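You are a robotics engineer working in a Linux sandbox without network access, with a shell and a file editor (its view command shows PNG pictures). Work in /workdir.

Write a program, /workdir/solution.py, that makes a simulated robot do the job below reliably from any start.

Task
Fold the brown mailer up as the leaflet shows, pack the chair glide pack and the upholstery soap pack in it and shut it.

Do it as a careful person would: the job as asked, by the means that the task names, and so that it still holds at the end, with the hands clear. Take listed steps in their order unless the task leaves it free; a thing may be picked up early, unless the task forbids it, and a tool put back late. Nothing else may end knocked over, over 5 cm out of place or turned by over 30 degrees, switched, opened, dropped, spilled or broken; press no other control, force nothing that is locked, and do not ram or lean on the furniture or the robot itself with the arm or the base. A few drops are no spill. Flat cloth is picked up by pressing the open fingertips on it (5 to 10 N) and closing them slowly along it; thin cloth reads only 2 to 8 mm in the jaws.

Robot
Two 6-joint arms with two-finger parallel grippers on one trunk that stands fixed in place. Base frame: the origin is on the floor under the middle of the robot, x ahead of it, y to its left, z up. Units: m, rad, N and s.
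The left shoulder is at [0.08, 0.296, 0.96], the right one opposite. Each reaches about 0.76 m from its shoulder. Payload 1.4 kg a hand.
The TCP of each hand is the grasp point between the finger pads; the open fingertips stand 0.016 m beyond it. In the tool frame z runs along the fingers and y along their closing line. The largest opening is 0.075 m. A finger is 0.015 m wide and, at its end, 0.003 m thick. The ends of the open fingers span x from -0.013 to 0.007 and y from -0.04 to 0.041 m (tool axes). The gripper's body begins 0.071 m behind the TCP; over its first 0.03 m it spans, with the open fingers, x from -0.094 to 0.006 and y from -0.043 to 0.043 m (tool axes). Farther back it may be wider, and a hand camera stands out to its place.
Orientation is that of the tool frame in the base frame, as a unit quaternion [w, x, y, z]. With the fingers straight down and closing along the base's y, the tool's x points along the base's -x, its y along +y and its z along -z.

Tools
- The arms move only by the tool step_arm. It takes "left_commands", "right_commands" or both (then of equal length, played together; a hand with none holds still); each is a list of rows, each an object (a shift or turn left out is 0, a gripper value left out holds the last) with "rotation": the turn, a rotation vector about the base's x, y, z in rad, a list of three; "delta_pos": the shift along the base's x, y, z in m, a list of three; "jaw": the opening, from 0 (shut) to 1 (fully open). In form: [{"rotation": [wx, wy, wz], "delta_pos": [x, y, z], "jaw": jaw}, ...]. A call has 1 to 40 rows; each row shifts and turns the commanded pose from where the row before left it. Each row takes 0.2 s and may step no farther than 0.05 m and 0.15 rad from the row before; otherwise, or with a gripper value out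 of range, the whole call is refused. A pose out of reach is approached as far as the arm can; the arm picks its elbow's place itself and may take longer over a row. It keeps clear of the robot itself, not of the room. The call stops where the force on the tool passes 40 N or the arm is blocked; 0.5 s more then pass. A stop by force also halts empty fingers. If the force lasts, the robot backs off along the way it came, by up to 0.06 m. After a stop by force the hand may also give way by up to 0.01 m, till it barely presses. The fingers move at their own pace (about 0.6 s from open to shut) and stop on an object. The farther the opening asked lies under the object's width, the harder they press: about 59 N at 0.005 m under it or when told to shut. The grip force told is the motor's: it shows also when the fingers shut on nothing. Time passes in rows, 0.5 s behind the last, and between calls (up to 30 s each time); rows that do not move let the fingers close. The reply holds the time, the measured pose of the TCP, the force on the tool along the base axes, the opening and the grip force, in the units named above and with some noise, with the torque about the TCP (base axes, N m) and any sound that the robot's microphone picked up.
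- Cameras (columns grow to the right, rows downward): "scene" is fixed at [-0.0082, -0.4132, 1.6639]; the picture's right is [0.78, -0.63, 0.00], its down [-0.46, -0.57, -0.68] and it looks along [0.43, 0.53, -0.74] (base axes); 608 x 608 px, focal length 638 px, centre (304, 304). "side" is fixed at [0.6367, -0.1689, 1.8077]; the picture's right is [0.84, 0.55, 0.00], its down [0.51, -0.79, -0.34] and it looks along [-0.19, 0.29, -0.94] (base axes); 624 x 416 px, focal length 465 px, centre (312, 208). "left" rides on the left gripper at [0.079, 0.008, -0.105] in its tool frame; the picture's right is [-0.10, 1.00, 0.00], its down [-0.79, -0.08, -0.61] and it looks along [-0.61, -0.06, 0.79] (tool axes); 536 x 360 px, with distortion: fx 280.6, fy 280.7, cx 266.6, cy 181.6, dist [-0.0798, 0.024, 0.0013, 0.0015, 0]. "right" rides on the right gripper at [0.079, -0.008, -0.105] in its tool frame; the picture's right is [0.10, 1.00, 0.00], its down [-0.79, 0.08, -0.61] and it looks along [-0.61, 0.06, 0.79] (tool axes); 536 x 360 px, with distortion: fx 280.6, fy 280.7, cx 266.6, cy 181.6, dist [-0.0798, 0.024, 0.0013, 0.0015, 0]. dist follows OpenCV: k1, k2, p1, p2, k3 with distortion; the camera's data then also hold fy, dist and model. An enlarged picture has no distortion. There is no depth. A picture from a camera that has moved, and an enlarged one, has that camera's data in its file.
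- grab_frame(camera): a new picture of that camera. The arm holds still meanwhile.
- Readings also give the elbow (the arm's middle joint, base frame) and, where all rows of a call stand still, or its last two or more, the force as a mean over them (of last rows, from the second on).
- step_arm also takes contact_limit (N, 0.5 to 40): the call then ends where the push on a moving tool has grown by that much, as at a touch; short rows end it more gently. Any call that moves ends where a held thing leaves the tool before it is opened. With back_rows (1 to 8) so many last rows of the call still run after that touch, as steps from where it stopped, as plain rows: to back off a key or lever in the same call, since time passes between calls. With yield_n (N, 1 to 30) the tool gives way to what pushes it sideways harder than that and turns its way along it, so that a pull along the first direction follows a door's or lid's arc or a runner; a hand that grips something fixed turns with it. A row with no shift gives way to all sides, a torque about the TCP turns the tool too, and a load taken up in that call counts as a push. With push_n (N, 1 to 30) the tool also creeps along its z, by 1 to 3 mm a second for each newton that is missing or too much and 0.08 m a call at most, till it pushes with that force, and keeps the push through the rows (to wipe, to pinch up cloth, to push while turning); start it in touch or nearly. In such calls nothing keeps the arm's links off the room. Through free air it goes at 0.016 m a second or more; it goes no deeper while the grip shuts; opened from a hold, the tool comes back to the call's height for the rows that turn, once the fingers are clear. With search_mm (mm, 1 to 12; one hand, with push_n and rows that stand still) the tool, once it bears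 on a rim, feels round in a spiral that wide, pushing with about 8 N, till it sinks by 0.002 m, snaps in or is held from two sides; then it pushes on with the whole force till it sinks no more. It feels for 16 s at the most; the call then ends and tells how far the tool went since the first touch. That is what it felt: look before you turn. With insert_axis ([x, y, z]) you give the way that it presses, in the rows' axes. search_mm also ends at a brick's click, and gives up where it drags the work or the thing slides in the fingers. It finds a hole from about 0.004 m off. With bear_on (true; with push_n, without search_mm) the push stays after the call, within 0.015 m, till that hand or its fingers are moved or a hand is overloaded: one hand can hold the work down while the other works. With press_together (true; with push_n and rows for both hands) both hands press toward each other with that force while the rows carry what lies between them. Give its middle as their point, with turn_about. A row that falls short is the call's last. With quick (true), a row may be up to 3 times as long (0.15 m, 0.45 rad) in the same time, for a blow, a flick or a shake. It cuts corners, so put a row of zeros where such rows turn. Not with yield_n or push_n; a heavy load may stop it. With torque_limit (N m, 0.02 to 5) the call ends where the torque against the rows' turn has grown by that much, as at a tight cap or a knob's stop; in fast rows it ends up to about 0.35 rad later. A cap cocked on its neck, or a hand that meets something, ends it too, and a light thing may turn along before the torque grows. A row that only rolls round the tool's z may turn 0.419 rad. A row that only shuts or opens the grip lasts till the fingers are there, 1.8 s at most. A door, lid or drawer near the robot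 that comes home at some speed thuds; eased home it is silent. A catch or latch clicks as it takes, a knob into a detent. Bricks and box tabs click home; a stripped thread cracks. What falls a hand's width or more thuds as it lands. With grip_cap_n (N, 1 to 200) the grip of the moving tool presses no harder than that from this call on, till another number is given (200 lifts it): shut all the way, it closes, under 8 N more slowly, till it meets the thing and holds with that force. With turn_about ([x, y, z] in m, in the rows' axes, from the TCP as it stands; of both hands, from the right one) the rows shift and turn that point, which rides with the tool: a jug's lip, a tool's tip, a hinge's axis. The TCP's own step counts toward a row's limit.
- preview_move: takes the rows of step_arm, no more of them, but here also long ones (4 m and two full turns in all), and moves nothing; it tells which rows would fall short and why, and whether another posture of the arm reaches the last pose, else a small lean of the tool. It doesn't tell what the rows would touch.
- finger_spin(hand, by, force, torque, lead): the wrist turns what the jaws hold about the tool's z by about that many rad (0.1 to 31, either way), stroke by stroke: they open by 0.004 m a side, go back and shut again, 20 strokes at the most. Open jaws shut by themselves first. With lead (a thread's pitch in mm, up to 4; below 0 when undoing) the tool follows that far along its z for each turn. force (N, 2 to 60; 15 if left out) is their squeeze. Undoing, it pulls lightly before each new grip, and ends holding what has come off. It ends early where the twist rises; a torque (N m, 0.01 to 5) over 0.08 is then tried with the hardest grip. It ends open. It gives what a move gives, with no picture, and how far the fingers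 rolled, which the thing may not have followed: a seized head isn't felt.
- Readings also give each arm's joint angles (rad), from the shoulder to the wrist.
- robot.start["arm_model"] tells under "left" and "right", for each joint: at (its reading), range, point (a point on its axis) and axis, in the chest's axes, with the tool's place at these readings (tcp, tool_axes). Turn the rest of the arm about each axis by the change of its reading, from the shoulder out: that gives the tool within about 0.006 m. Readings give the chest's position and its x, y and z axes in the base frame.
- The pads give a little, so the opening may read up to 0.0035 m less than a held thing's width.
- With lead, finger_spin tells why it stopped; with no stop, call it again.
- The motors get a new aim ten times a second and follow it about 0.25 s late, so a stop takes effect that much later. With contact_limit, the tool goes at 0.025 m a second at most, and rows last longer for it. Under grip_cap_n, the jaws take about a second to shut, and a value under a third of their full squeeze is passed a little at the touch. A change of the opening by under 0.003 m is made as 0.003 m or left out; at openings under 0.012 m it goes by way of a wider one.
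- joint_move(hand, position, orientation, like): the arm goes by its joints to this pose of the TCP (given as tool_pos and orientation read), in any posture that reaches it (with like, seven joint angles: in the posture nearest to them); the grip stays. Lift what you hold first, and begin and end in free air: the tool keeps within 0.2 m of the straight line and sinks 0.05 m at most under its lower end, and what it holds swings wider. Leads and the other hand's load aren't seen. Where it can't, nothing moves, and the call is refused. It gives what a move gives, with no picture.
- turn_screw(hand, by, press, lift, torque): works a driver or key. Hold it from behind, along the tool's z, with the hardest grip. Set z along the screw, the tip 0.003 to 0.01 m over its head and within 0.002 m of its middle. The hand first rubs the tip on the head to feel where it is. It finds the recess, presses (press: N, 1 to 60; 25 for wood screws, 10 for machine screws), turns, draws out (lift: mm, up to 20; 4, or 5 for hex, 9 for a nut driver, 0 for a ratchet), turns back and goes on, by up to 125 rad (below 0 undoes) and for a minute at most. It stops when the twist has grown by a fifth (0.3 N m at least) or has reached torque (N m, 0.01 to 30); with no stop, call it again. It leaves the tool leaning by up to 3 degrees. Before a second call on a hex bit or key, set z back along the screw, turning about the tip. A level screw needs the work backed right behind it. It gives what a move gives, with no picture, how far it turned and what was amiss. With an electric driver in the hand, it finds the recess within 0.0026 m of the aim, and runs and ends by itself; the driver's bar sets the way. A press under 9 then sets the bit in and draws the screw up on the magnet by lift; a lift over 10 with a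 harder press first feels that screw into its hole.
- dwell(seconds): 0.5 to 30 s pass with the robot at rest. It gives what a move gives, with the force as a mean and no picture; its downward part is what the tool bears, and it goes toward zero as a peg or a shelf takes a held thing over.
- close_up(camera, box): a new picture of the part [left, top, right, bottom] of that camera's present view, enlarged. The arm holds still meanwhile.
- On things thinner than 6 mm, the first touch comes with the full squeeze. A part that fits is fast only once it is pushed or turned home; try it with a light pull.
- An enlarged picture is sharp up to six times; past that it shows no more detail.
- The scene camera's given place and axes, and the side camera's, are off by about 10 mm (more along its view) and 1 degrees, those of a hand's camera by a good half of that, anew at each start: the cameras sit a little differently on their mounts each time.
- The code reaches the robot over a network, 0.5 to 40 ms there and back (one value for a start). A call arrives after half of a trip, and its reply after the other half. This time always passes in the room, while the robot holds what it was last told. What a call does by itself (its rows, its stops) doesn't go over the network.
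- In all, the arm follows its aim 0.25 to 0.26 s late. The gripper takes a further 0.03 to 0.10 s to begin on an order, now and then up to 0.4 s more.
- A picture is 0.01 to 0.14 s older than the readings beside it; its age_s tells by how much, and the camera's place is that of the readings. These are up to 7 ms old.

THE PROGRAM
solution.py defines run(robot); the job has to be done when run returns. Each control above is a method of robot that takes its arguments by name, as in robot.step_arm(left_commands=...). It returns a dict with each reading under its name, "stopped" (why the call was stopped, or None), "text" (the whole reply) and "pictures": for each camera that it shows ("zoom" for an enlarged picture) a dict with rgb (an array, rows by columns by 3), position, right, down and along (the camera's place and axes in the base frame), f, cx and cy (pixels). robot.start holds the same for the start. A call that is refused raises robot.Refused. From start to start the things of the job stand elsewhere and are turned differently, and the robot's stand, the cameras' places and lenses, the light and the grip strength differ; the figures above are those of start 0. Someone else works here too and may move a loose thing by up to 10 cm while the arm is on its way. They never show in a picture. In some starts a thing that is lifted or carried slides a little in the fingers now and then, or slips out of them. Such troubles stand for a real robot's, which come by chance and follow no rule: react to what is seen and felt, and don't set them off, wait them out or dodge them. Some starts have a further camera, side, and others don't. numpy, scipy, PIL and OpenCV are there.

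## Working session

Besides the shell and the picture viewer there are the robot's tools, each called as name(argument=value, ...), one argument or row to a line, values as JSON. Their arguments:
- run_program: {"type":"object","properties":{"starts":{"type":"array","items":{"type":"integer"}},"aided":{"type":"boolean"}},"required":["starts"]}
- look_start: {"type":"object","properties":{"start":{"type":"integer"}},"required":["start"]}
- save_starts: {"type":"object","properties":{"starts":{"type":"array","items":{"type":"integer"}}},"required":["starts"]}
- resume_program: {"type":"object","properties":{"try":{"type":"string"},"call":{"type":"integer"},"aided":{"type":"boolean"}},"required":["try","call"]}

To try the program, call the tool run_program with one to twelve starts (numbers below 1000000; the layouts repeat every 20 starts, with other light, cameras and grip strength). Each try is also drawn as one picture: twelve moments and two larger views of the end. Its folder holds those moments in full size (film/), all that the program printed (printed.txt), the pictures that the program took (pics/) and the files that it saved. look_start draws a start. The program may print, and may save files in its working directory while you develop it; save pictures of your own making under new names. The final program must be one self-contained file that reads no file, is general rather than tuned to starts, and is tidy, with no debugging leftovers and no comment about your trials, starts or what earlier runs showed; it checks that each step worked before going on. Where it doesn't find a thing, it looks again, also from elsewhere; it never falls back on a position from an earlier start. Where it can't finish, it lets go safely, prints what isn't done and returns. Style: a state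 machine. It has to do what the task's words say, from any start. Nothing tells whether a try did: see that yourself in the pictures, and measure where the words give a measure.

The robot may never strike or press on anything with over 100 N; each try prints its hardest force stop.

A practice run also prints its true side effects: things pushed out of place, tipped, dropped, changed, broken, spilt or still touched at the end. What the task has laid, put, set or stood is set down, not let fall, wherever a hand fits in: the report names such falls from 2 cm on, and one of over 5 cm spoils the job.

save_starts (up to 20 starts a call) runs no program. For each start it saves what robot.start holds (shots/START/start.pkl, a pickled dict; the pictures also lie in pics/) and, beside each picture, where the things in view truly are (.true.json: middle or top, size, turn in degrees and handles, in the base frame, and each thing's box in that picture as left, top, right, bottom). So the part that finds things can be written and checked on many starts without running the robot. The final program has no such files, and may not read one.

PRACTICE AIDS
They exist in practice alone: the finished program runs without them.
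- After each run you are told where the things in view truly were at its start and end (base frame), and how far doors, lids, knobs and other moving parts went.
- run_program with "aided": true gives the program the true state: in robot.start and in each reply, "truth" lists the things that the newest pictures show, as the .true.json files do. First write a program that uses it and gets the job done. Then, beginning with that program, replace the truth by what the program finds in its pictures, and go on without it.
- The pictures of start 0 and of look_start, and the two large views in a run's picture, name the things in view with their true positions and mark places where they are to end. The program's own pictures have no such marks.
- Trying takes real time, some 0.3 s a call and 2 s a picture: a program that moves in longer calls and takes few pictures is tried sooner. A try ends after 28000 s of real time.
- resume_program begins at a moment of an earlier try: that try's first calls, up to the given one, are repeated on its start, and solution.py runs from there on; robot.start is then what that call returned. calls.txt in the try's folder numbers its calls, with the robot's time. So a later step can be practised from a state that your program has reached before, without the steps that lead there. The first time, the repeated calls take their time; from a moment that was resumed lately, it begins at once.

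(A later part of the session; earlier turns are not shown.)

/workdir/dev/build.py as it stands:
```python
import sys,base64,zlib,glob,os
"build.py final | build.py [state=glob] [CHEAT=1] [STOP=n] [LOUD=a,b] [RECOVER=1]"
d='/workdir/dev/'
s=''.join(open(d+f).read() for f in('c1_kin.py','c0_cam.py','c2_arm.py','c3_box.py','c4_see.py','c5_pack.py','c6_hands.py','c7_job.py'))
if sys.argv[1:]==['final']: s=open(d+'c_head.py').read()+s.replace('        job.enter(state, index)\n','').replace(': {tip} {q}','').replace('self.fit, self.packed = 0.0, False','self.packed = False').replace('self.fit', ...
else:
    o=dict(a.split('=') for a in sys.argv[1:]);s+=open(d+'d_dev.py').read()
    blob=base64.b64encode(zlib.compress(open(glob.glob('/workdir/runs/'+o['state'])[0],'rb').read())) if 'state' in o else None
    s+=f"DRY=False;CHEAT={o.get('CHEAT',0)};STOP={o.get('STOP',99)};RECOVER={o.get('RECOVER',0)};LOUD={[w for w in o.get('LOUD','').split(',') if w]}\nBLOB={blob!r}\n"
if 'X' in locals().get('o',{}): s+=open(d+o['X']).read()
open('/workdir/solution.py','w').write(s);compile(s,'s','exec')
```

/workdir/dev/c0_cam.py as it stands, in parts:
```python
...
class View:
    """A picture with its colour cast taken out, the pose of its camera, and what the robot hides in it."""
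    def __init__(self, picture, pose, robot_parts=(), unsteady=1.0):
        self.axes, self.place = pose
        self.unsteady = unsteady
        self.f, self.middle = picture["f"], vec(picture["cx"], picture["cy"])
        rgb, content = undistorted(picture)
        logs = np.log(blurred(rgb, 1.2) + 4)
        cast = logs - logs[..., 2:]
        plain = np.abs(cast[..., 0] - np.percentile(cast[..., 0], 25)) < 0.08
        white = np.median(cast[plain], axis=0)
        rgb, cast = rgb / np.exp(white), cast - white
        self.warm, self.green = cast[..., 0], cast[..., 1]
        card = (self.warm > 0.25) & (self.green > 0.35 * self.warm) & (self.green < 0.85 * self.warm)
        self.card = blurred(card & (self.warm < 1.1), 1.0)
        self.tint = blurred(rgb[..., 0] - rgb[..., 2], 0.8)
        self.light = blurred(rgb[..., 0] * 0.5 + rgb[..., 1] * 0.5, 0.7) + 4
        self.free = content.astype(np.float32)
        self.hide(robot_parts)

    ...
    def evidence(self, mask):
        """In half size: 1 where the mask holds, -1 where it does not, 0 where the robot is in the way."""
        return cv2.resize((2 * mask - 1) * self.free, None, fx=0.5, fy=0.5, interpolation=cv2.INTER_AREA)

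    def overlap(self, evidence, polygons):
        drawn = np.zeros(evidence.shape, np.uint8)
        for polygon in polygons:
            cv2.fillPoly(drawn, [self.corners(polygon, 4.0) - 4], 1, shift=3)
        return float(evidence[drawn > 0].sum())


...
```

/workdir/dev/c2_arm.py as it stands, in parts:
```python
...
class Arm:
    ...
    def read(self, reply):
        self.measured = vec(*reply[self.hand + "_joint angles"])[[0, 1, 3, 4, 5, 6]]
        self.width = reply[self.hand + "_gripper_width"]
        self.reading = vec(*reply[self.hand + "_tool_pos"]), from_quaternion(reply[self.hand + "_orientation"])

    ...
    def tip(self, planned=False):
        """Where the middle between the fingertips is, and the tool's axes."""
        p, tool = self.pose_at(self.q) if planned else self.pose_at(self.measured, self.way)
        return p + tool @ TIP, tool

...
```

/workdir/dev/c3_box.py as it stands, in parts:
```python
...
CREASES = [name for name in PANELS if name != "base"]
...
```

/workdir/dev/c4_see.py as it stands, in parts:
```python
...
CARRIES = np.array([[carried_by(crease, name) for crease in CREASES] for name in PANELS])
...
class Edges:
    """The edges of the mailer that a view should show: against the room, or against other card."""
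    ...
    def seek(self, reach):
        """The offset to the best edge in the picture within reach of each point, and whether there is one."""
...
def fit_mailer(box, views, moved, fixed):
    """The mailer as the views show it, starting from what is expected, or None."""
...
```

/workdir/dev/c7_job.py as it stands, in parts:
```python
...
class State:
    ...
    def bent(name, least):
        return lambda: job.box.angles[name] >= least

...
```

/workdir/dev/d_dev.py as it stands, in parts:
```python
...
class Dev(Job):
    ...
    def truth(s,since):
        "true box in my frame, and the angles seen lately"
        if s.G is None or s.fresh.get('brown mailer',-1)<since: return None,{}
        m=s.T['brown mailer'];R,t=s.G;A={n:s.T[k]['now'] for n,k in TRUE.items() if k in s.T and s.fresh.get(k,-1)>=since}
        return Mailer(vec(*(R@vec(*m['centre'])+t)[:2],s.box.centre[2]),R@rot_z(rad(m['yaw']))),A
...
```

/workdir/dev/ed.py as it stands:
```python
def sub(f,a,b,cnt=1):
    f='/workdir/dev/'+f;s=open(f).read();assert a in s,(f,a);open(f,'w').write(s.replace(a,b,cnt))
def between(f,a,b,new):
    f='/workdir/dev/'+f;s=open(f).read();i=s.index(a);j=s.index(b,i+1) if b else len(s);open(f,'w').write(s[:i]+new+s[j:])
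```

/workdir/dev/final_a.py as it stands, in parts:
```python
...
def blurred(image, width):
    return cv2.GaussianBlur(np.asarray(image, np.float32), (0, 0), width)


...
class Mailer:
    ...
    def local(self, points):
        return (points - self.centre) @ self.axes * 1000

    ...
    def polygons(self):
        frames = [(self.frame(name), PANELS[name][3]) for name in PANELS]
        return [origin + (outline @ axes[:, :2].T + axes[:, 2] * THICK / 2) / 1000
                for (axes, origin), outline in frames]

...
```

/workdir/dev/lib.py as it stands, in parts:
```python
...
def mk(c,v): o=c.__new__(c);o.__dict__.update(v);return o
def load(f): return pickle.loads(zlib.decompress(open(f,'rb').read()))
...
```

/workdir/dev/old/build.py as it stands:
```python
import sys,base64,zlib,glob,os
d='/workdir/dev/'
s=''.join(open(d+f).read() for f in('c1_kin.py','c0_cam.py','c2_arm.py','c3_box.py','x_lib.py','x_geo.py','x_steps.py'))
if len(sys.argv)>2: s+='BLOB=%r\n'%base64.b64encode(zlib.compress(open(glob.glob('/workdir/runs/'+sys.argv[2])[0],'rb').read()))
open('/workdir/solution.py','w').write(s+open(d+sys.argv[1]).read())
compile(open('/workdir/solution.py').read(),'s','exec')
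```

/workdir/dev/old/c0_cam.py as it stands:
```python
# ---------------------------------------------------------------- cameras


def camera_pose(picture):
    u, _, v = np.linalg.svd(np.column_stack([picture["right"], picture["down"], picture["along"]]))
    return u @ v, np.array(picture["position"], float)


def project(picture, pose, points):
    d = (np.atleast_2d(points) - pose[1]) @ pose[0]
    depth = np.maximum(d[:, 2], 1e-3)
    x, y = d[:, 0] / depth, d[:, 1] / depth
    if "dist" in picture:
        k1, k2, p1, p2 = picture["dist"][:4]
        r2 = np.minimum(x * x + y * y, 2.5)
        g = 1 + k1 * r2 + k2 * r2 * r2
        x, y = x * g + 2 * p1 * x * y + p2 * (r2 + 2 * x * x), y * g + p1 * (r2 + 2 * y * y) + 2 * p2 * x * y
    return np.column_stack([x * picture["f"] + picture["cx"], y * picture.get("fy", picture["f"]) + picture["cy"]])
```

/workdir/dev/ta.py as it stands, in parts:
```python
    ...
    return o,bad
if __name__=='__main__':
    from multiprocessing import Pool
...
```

View /workdir/v/b.png

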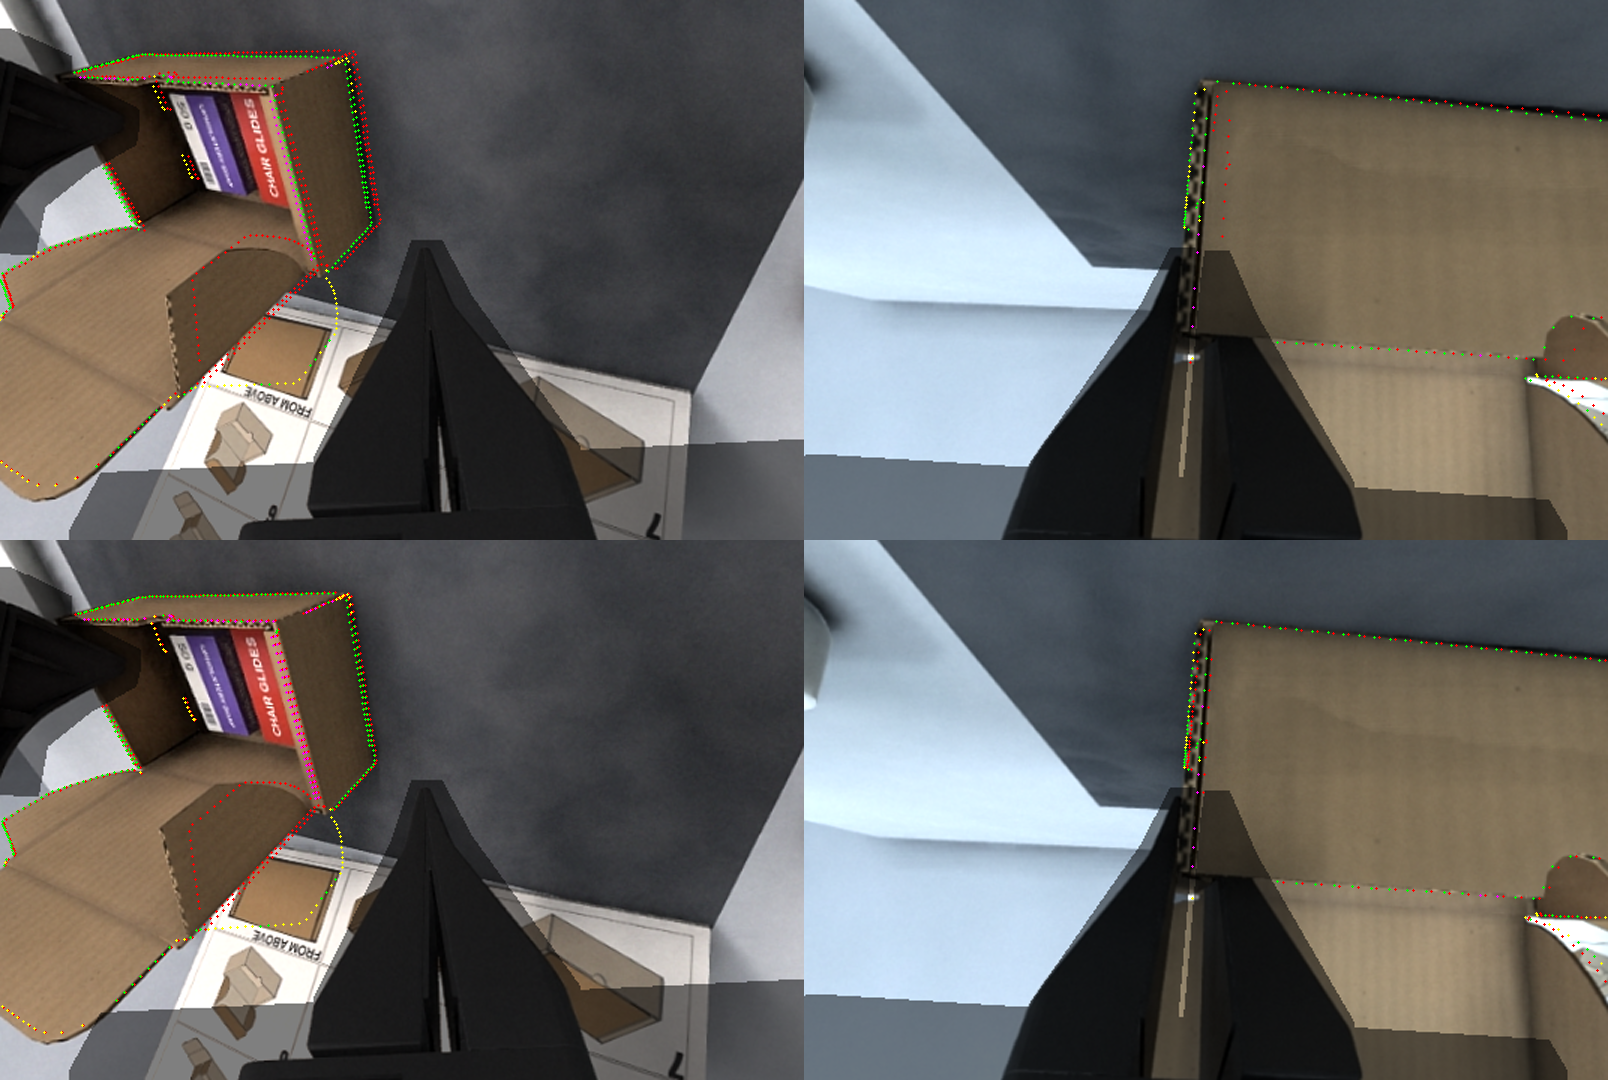

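View /workdir/v/a.png

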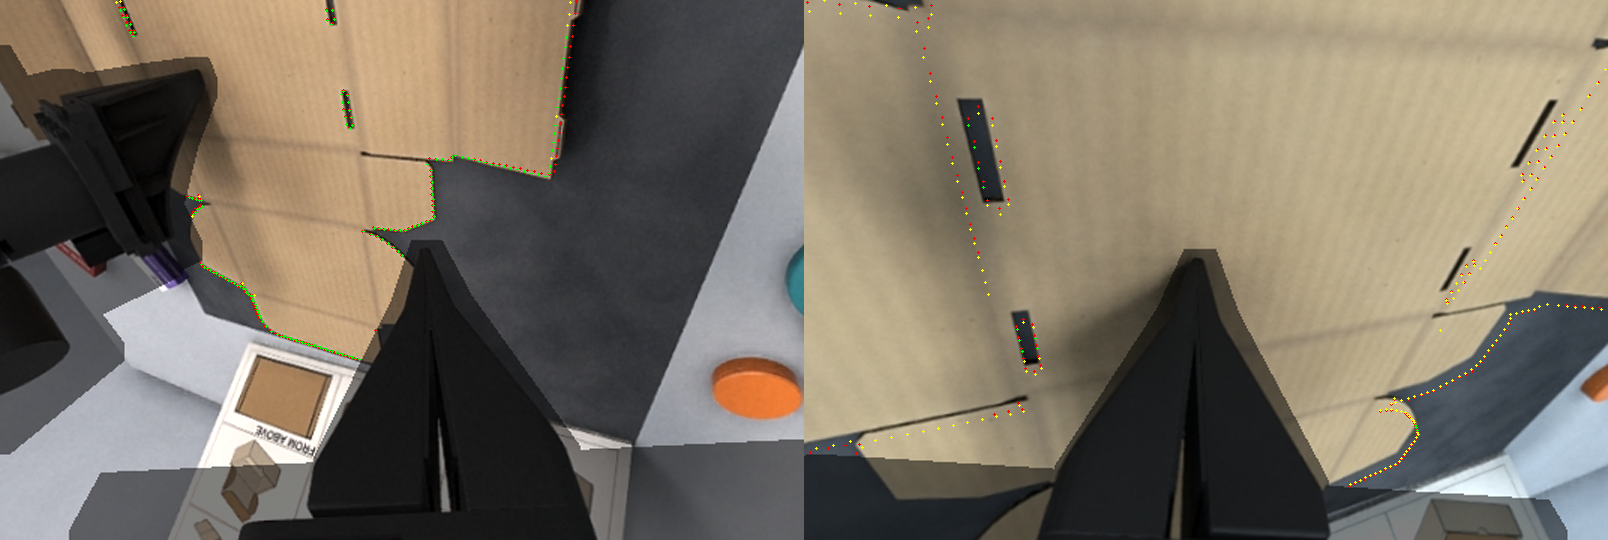

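```bash
cd /workdir/dev; nproc; cat > t7.py <<'E'
from lib import *
def white(rgb,p):
    logs=np.log(blurred(rgb,1.2)+4);cast=logs-logs[...,2:];r=np.percentile(cast[...,0],p);return np.median(cast[np.abs(cast[...,0]-r)<.08],axis=0)[0],cast
for run in('121_start102','121_start111','121_start104','121_start109','121_start107'):
  for h in('left','right'):
    F=sorted(glob.glob(f'/workdir/runs/{run}/pics/*_{h}.png'));W=np.array([[white(np.array(Image.open(f))[::2,::2,:3],p)[0] for p in(25,15,10)] for f in F])
    print(run,h,'first',W[0],*[f'| p{p}: '+str(np.percentile(W[:,k],[0,10,50,90,100])) for k,p in enumerate((25,15,10))])
E
python3 t7.py; sed -n 80,112p ../runs/121_start111/calls.txt | tr '\n' ';'
```

```text
2
121_start102 left first [-0.037 -0.038 -0.04 ] | p25: [-0.063 -0.058 -0.053 -0.036  0.062] | p15: [-0.064 -0.061 -0.054 -0.051 -0.038] | p10: [-0.069 -0.063 -0.054 -0.052 -0.04 ]
121_start102 right first [-0.234 -0.248 -0.249] | p25: [-0.234 -0.208 -0.192 -0.174  0.168] | p15: [-0.248 -0.209 -0.198 -0.18  -0.085] | p10: [-0.249 -0.211 -0.2   -0.189 -0.181]
121_start111 left first [0.027 0.024 0.019] | p25: [-0.008  0.001  0.01   0.02   0.17 ] | p15: [-0.008 -0.     0.009  0.02   0.118] | p10: [-0.008 -0.003  0.008  0.016  0.019]
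121_start111 right first [-0.068 -0.087 -0.098] | p25: [-0.068 -0.032 -0.003  0.083  0.084] | p15: [-0.087 -0.034 -0.017 -0.001  0.01 ] | p10: [-0.098 -0.035 -0.023 -0.002  0.005]
121_start104 left first [-0.056 -0.058 -0.058] | p25: [-0.08  -0.07  -0.062  0.019  0.026] | p15: [-0.08  -0.07  -0.065 -0.06  -0.048] | p10: [-0.081 -0.07  -0.066 -0.061 -0.049]
121_start104 right first [-0.153 -0.178 -0.186] | p25: [-0.153 -0.129 -0.114 -0.1   -0.03 ] | p15: [-0.178 -0.132 -0.117 -0.105 -0.1  ] | p10: [-0.186 -0.133 -0.118 -0.11  -0.108]
121_start109 left first [-0.212 -0.213 -0.216] | p25: [-0.235 -0.233 -0.217 -0.206 -0.157] | p15: [-0.244 -0.235 -0.217 -0.209 -0.187] | p10: [-0.247 -0.24  -0.218 -0.21  -0.197]
121_start109 right first [-0.218 -0.241 -0.245] | p25: [-0.218 -0.193 -0.164 -0.151 -0.126] | p15: [-0.241 -0.194 -0.169 -0.157 -0.149] | p10: [-0.245 -0.195 -0.169 -0.162 -0.152]
121_start107 left first [-0.031 -0.031 -0.034] | p25: [-0.049 -0.045 -0.039 -0.032  0.028] | p15: [-0.051 -0.046 -0.04  -0.033 -0.022] | p10: [-0.055 -0.048 -0.041 -0.033 -0.026]
121_start107 right first [-0.083 -0.087 -0.088] | p25: [-0.083 -0.012  0.007  0.025  0.064] | p15: [-0.087 -0.014  0.003  0.02   0.028] | p10: [-0.088 -0.015 -0.     0.019  0.028]
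80 227.3 s step_arm;81 230.7 s step_arm;82 230.7 s grab_frame;83 230.7 s grab_frame;84 234.6 s step_arm;85 238.0 s step_arm;86 239.7 s step_arm;87 248.6 s step_arm;88 254.8 s step_arm;89 257.5 s step_arm;90 257.5 s grab_frame;91 257.6 s grab_frame;92 261.1 s step_arm;93 269.8 s step_arm;94 275.9 s step_arm;95 278.8 s step_arm;96 278.8 s grab_frame;97 278.9 s grab_frame;98 282.9 s step_arm;99 291.6 s step_arm;100 297.7 s step_arm;101 300.9 s step_arm;102 300.9 s grab_frame;103 301.0 s grab_frame;104 305.7 s step_arm;105 314.5 s step_arm;106 320.7 s step_arm;107 323.4 s step_arm;108 323.4 s grab_frame;109 323.5 s grab_frame;110 328.7 s step_arm;111 337.6 s step_arm;112 343.7 s step_arm;
```

```bash
cd /workdir/dev; python3 - <<'E'
from ed import sub
sub('c0_cam.py','np.percentile(cast[..., 0], 25)','np.percentile(cast[..., 0], 12)')
E
cat > x6.py <<'E'

def experiment(job):
    r=job.robot.start
    for a in job.arms.values(): a.read(r);a.way=np.zeros(6)
    for t in r.get('truth',[]): job.T[t['name']]=t;job.fresh[t['name']]=999
    job.robot.grab_frame(camera='left');job.robot.grab_frame(camera='right');job.robot.grab_frame(camera='scene')
    true,A=job.truth(-1);print({k:v for k,v in A.items() if 'left' in k})
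    for a in job.arms.values(): print(a.hand,true.local(a.tip()[0]),a.width,r[a.hand+'_wrist_force'])
    job.robot.close_up(camera='left',box=[130,60,400,240])
E
python3 build.py state='122_start111/96.state' X=x6.py
cat > t8.py <<'E'
from lib import *
"agreement terms of best_angle on saved looks"
out=[]
def terms(box,V,name):
    carried=CARRIES[:,CREASES.index(name)];ev=[v.evidence(v.card) for v in V];R=[]
    for ang in box.angles[name]%4+np.arange(-4,124,4):
        b=box.bent({name:ang});P=b.polygons();pos=sum(v.overlap(np.maximum(e,0),P) for v,e in zip(V,ev));neg=sum(v.overlap(np.minimum(e,0),P) for v,e in zip(V,ev));t=[0,0,0,0]
        for v in V:
            e=Edges(v,b,carried);o,f=e.seek(np.full(len(e.pixels),3.0));g=f*np.exp(-(o/2.5)**2);t[0]+=g[e.outer].sum();t[1]+=e.outer.sum();t[2]+=g[~e.outer].sum();t[3]+=(~e.outer).sum()
        R.append([ang,pos,neg,*t])
    return np.array(R)
_b=best_angle
def best_angle(box,V,score,name):
    cur.append((name,box.angles[name],terms(box,V,name)));return _b(box,V,score,name)
if __name__=='__main__':
  for f in sorted(glob.glob('/workdir/runs/11[36]_*/*.look')+glob.glob('/workdir/runs/122_*/*.look'))[int(sys.argv[1])::2]:
    d=load(f)
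    if not d['moved'] or len(d['moved'])>2 or not any(k in d['moved'][0] for k in('wing','tuck','lid','ear')): continue
    import lib;lib.best_angle=best_angle;cur=[];V=[View(*r) for r in d['raw']];exp=mk(Mailer,d['box']);got=fit_mailer(exp,V,d['moved'],d['fixed'])
    for name,a0,T in cur[:len(d['moved'])]: out.append(dict(f=f,name=name,a0=a0,T=T,true=d['A'].get(name),got=got and got.angles[name],exp=exp.angles[name]))
    pickle.dump(out,open(f'/tmp/terms{sys.argv[1]}.pkl','wb'))
E
OMP_NUM_THREADS=1 nohup python3 t8.py 0 > /tmp/t80.txt 2>&1 &
OMP_NUM_THREADS=1 nohup python3 t8.py 1 > /tmp/t81.txt 2>&1 &
```

```text
(no output)
```

resume_program(
  try="121_start111",
  call=99,
  aided=true,
)

```text
start 111: the program ran to its end; ended at 292 s after 4 calls; force stops 0; side effects: mailer is still touched; picture: runs/123_start111/film.png
truly, at the start (base frame, m): brown mailer middle [0.389, 0.153, 0.741], turned -112.0 degrees; chair glide pack middle [0.614, -0.171, 0.749], turned -14.0 degrees; brown mailer inside top [0.392, 0.152, 0.743], turned -112.0 degrees; upholstery soap pack middle [0.597, -0.261, 0.749], turned -176.0 degrees; brown mailer front wall middle [0.307, 0.186, 0.741], turned to 0.0 degrees (shut 90.0, open 0.0); brown mailer right front ear middle [0.265, 0.079, 0.741], turned to -0.0 degrees (shut 90.0, open 0.0); brown mailer right outer wall middle [0.342, 0.037, 0.741], turned to -0.0 degrees (shut 90.0, open 0.0); brown mailer right wall top middle [0.329, 0.005, 0.741], turned to 0.0 degrees (shut 90.0, open 0.0); brown mailer left front ear middle [0.351, 0.292, 0.741], turned to -0.0 degrees (shut 90.0, open 0.0); brown mailer back wall middle [0.47, 0.121, 0.741], turned to -0.0 degrees (shut 90.0, open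 0.0); brown mailer right inner wall middle [0.317, -0.027, 0.741], turned to 0.0 degrees (shut 90.0, open 0.0); brown mailer right back ear middle [0.426, 0.015, 0.741], turned to 0.0 degrees (shut 90.0, open 0.0); brown mailer left outer wall middle [0.435, 0.27, 0.741], turned to -0.0 degrees (shut 90.0, open 0.0); brown mailer left wall top middle [0.448, 0.302, 0.741], turned to 0.0 degrees (shut 90.0, open 0.0); brown mailer left back ear middle [0.512, 0.228, 0.741], turned to 0.0 degrees (shut 90.0, open 0.0); brown mailer left inner wall middle [0.46, 0.334, 0.741], turned to 0.0 degrees (shut 90.0, open 0.0)
truly, at the end (base frame, m): brown mailer middle [0.402, 0.138, 0.741], turned -94.0 degrees; chair glide pack middle [0.614, -0.171, 0.749], turned -14.0 degrees; brown mailer inside top [0.406, 0.137, 0.743], turned -94.0 degrees; upholstery soap pack middle [0.597, -0.261, 0.749], turned -176.0 degrees; brown mailer left wall top middle [0.413, 0.297, 0.743], turned to -1.3 degrees (shut 90.0, open 0.0); brown mailer left inner wall middle [0.415, 0.331, 0.742], turned to -1.3 degrees (shut 90.0, open 0.0); brown mailer left outer wall middle [0.41, 0.262, 0.742], turned to 1.3 degrees (shut 90.0, open 0.0); brown mailer back wall middle [0.49, 0.132, 0.741], turned to 0.0 degrees (shut 90.0, open 0.0); brown mailer right outer wall middle [0.394, 0.013, 0.742], turned to 0.1 degrees (shut 90.0, open 0.0); brown mailer front wall middle [0.315, 0.143, 0.742], turned to 0.2 degrees (shut 90.0, open 0.0); brown mailer right back ear middle [0.481, 0.017, 0.742], turned to 0.1 degrees (shut 90.0, open 0.0); brown mailer left front ear middle [0.323, 0.258, 0.742], turned to 0.0 degrees (shut 90.0, open 0.0); brown mailer left back ear middle [0.496, 0.247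, 0.742], turned to 0.1 degrees (shut 90.0, open 0.0); brown mailer right wall top middle [0.392, -0.021, 0.744], turned to 47.7 degrees (shut 90.0, open 0.0); brown mailer right front ear middle [0.308, 0.029, 0.742], turned to 0.0 degrees (shut 90.0, open 0.0); brown mailer right inner wall middle [0.39, -0.043, 0.77], turned to 1.0 degrees (shut 90.0, open 0.0)
truly, parts that move: brown mailer front wall turns from 90 (shut) to 0 (open) degrees: 0 at the start, 0 to 0.2 on the way, 0.2 at the end; brown mailer right front ear turns from 90 (shut) to 0 (open) degrees: -0 at the start, -0 to -0 on the way, 0 at the end; brown mailer right outer wall turns from 90 (shut) to 0 (open) degrees: -0 at the start, -0 to 8.7 on the way, 0.1 at the end; brown mailer right wall top turns from 90 (shut) to 0 (open) degrees: 0 at the start, 0 to 50.3 on the way, 47.7 at the end; brown mailer left front ear turns from 90 (shut) to 0 (open) degrees: -0 at the start, -0 to -0 on the way, 0 at the end; brown mailer back wall turns from 90 (shut) to 0 (open) degrees: -0 at the start, -0 to -0 on the way, 0 at the end; brown mailer right inner wall turns from 90 (shut) to 0 (open) degrees: 0 at the start, -0.4 to 14.6 on the way, 1 at the end; brown mailer right back ear turns from 90 (shut) to 0 (open) degrees: 0 at the start, 0 to 0.1 on the way, 0.1 at the end
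{'left front ear': 0.0, 'left back ear': 0.1, 'left wing': 0.0, 'left outer': 1.3, 'left top': -1.3, 'left inner': -1.3}
left [-158.487   -2.185   57.513] 0.0449 [2.1, 0.8, -2.2]
right [32.957  9.813 -0.107] 0.0 [-3.5, -3.9, 13.4]
```

```bash
cd /workdir/dev; ls -la; cat /tmp/t80.txt /tmp/t81.txt | tail -20; ls -la /tmp/terms*; wc -l c*.py
```

```text
total 712
drwxr-xr-x 3 agent agent   4096 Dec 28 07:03 .
drwxr-xr-x 8 agent agent   4096 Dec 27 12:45 ..
-rw-r--r-- 1 agent agent   1133 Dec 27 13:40 an.py
-rw-r--r-- 1 agent agent   3210 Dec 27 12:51 base.py
-rw-r--r-- 1 agent agent   1175 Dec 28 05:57 build.py
-rw-r--r-- 1 agent agent   4381 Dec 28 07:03 c0_cam.py
-rw-r--r-- 1 agent agent   4347 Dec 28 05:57 c1_kin.py
-rw-r--r-- 1 agent agent  14148 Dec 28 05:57 c2_arm.py
-rw-r--r-- 1 agent agent   5024 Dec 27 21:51 c3_box.py
-rw-r--r-- 1 agent agent  14294 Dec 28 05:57 c4_see.py
-rw-r--r-- 1 agent agent   3684 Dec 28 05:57 c5_pack.py
-rw-r--r-- 1 agent agent  10875 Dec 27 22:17 c6_hands.py
-rw-r--r-- 1 agent agent  42337 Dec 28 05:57 c7_job.py
-rw-r--r-- 1 agent agent    254 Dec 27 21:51 c8_run.py
-rw-r--r-- 1 agent agent    504 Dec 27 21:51 c_head.py
-rw-r--r-- 1 agent agent   7751 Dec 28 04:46 d_dev.py
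-rwxr-xr-x 1 agent agent    308 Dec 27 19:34 dr.sh
-rw-r--r-- 1 agent agent   7250 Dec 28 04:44 dry.py
-rw-r--r-- 1 agent agent    448 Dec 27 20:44 e.py
-rw-r--r-- 1 agent agent    268 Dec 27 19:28 ed.py
-rw-r--r-- 1 agent agent  15916 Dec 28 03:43 errs.pkl
-rw-r--r-- 1 agent agent    550 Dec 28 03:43 errs.py
-rw-r--r-- 1 agent agent  99781 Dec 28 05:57 final_a.py
-rw-r--r-- 1 agent agent   1049 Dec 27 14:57 fitcol.py
-rw-r--r-- 1 agent agent   1554 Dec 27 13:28 lay.py
-rw-r--r-- 1 agent agent  10620 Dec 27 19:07 layouts.pkl
-rw-r--r-- 1 agent agent   1729 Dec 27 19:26 lib.py
-rw-r--r-- 1 agent agent    778 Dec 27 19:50 lk.py
-rwxr-xr-x 1 agent agent    307 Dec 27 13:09 m.sh
-rw-r--r-- 1 agent agent    772 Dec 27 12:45 mont.py
drwxr-xr-x 2 agent agent   4096 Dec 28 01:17 old
-rw-r--r-- 1 agent agent    415 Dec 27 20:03 opt.py
-rw-r--r-- 1 agent agent    861 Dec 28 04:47 pk.py
-rw-r--r-- 1 agent agent    823 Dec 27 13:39 plot.py
-rw-r--r-- 1 agent agent 288060 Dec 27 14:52 prev.pkl
-rw-r--r-- 1 agent agent    950 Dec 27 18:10 rect.py
-rw-r--r-- 1 agent agent    801 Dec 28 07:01 rp.py
-rw-r--r-- 1 agent agent   1129 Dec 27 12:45 stats.py
-rw-r--r-- 1 agent agent    645 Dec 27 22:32 t.py
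-rw-r--r-- 1 agent agent   1223 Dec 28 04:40 t1.py
-rw-r--r-- 1 agent agent    618 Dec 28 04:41 t2.py
-rw-r--r-- 1 agent agent   1235 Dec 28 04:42 t3.py
-rw-r--r-- 1 agent agent   1303 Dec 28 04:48 t4.py
-rw-r--r-- 1 agent agent    876 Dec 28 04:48 t5.py
-rw-r--r-- 1 agent agent    691 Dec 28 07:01 t6.py
-rw-r--r-- 1 agent agent    586 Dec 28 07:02 t7.py
-rw-r--r-- 1 agent agent   1458 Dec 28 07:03 t8.py
-rw-r--r-- 1 agent agent    634 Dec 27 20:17 t_ear.py
-rw-r--r-- 1 agent agent   1538 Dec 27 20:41 ta.py
-rw-r--r-- 1 agent agent    973 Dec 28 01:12 x1.py
-rw-r--r-- 1 agent agent   1049 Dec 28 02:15 x2.py
-rw-r--r-- 1 agent agent    896 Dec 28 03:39 x3.py
-rw-r--r-- 1 agent agent    973 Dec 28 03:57 x3a.py
-rw-r--r-- 1 agent agent    643 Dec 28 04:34 x4.py
-rw-r--r-- 1 agent agent    502 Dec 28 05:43 x5.py
-rw-r--r-- 1 agent agent    529 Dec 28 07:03 x6.py
-rw-r--r-- 1 agent agent 149387 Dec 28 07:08 /tmp/terms0.pkl
-rw-r--r-- 1 agent agent 139714 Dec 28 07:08 /tmp/terms1.pkl
  101 c0_cam.py
  151 c1_kin.py
  304 c2_arm.py
  109 c3_box.py
  279 c4_see.py
   83 c5_pack.py
  219 c6_hands.py
  836 c7_job.py
   10 c8_run.py
    7 c_head.py
 2099 total
```

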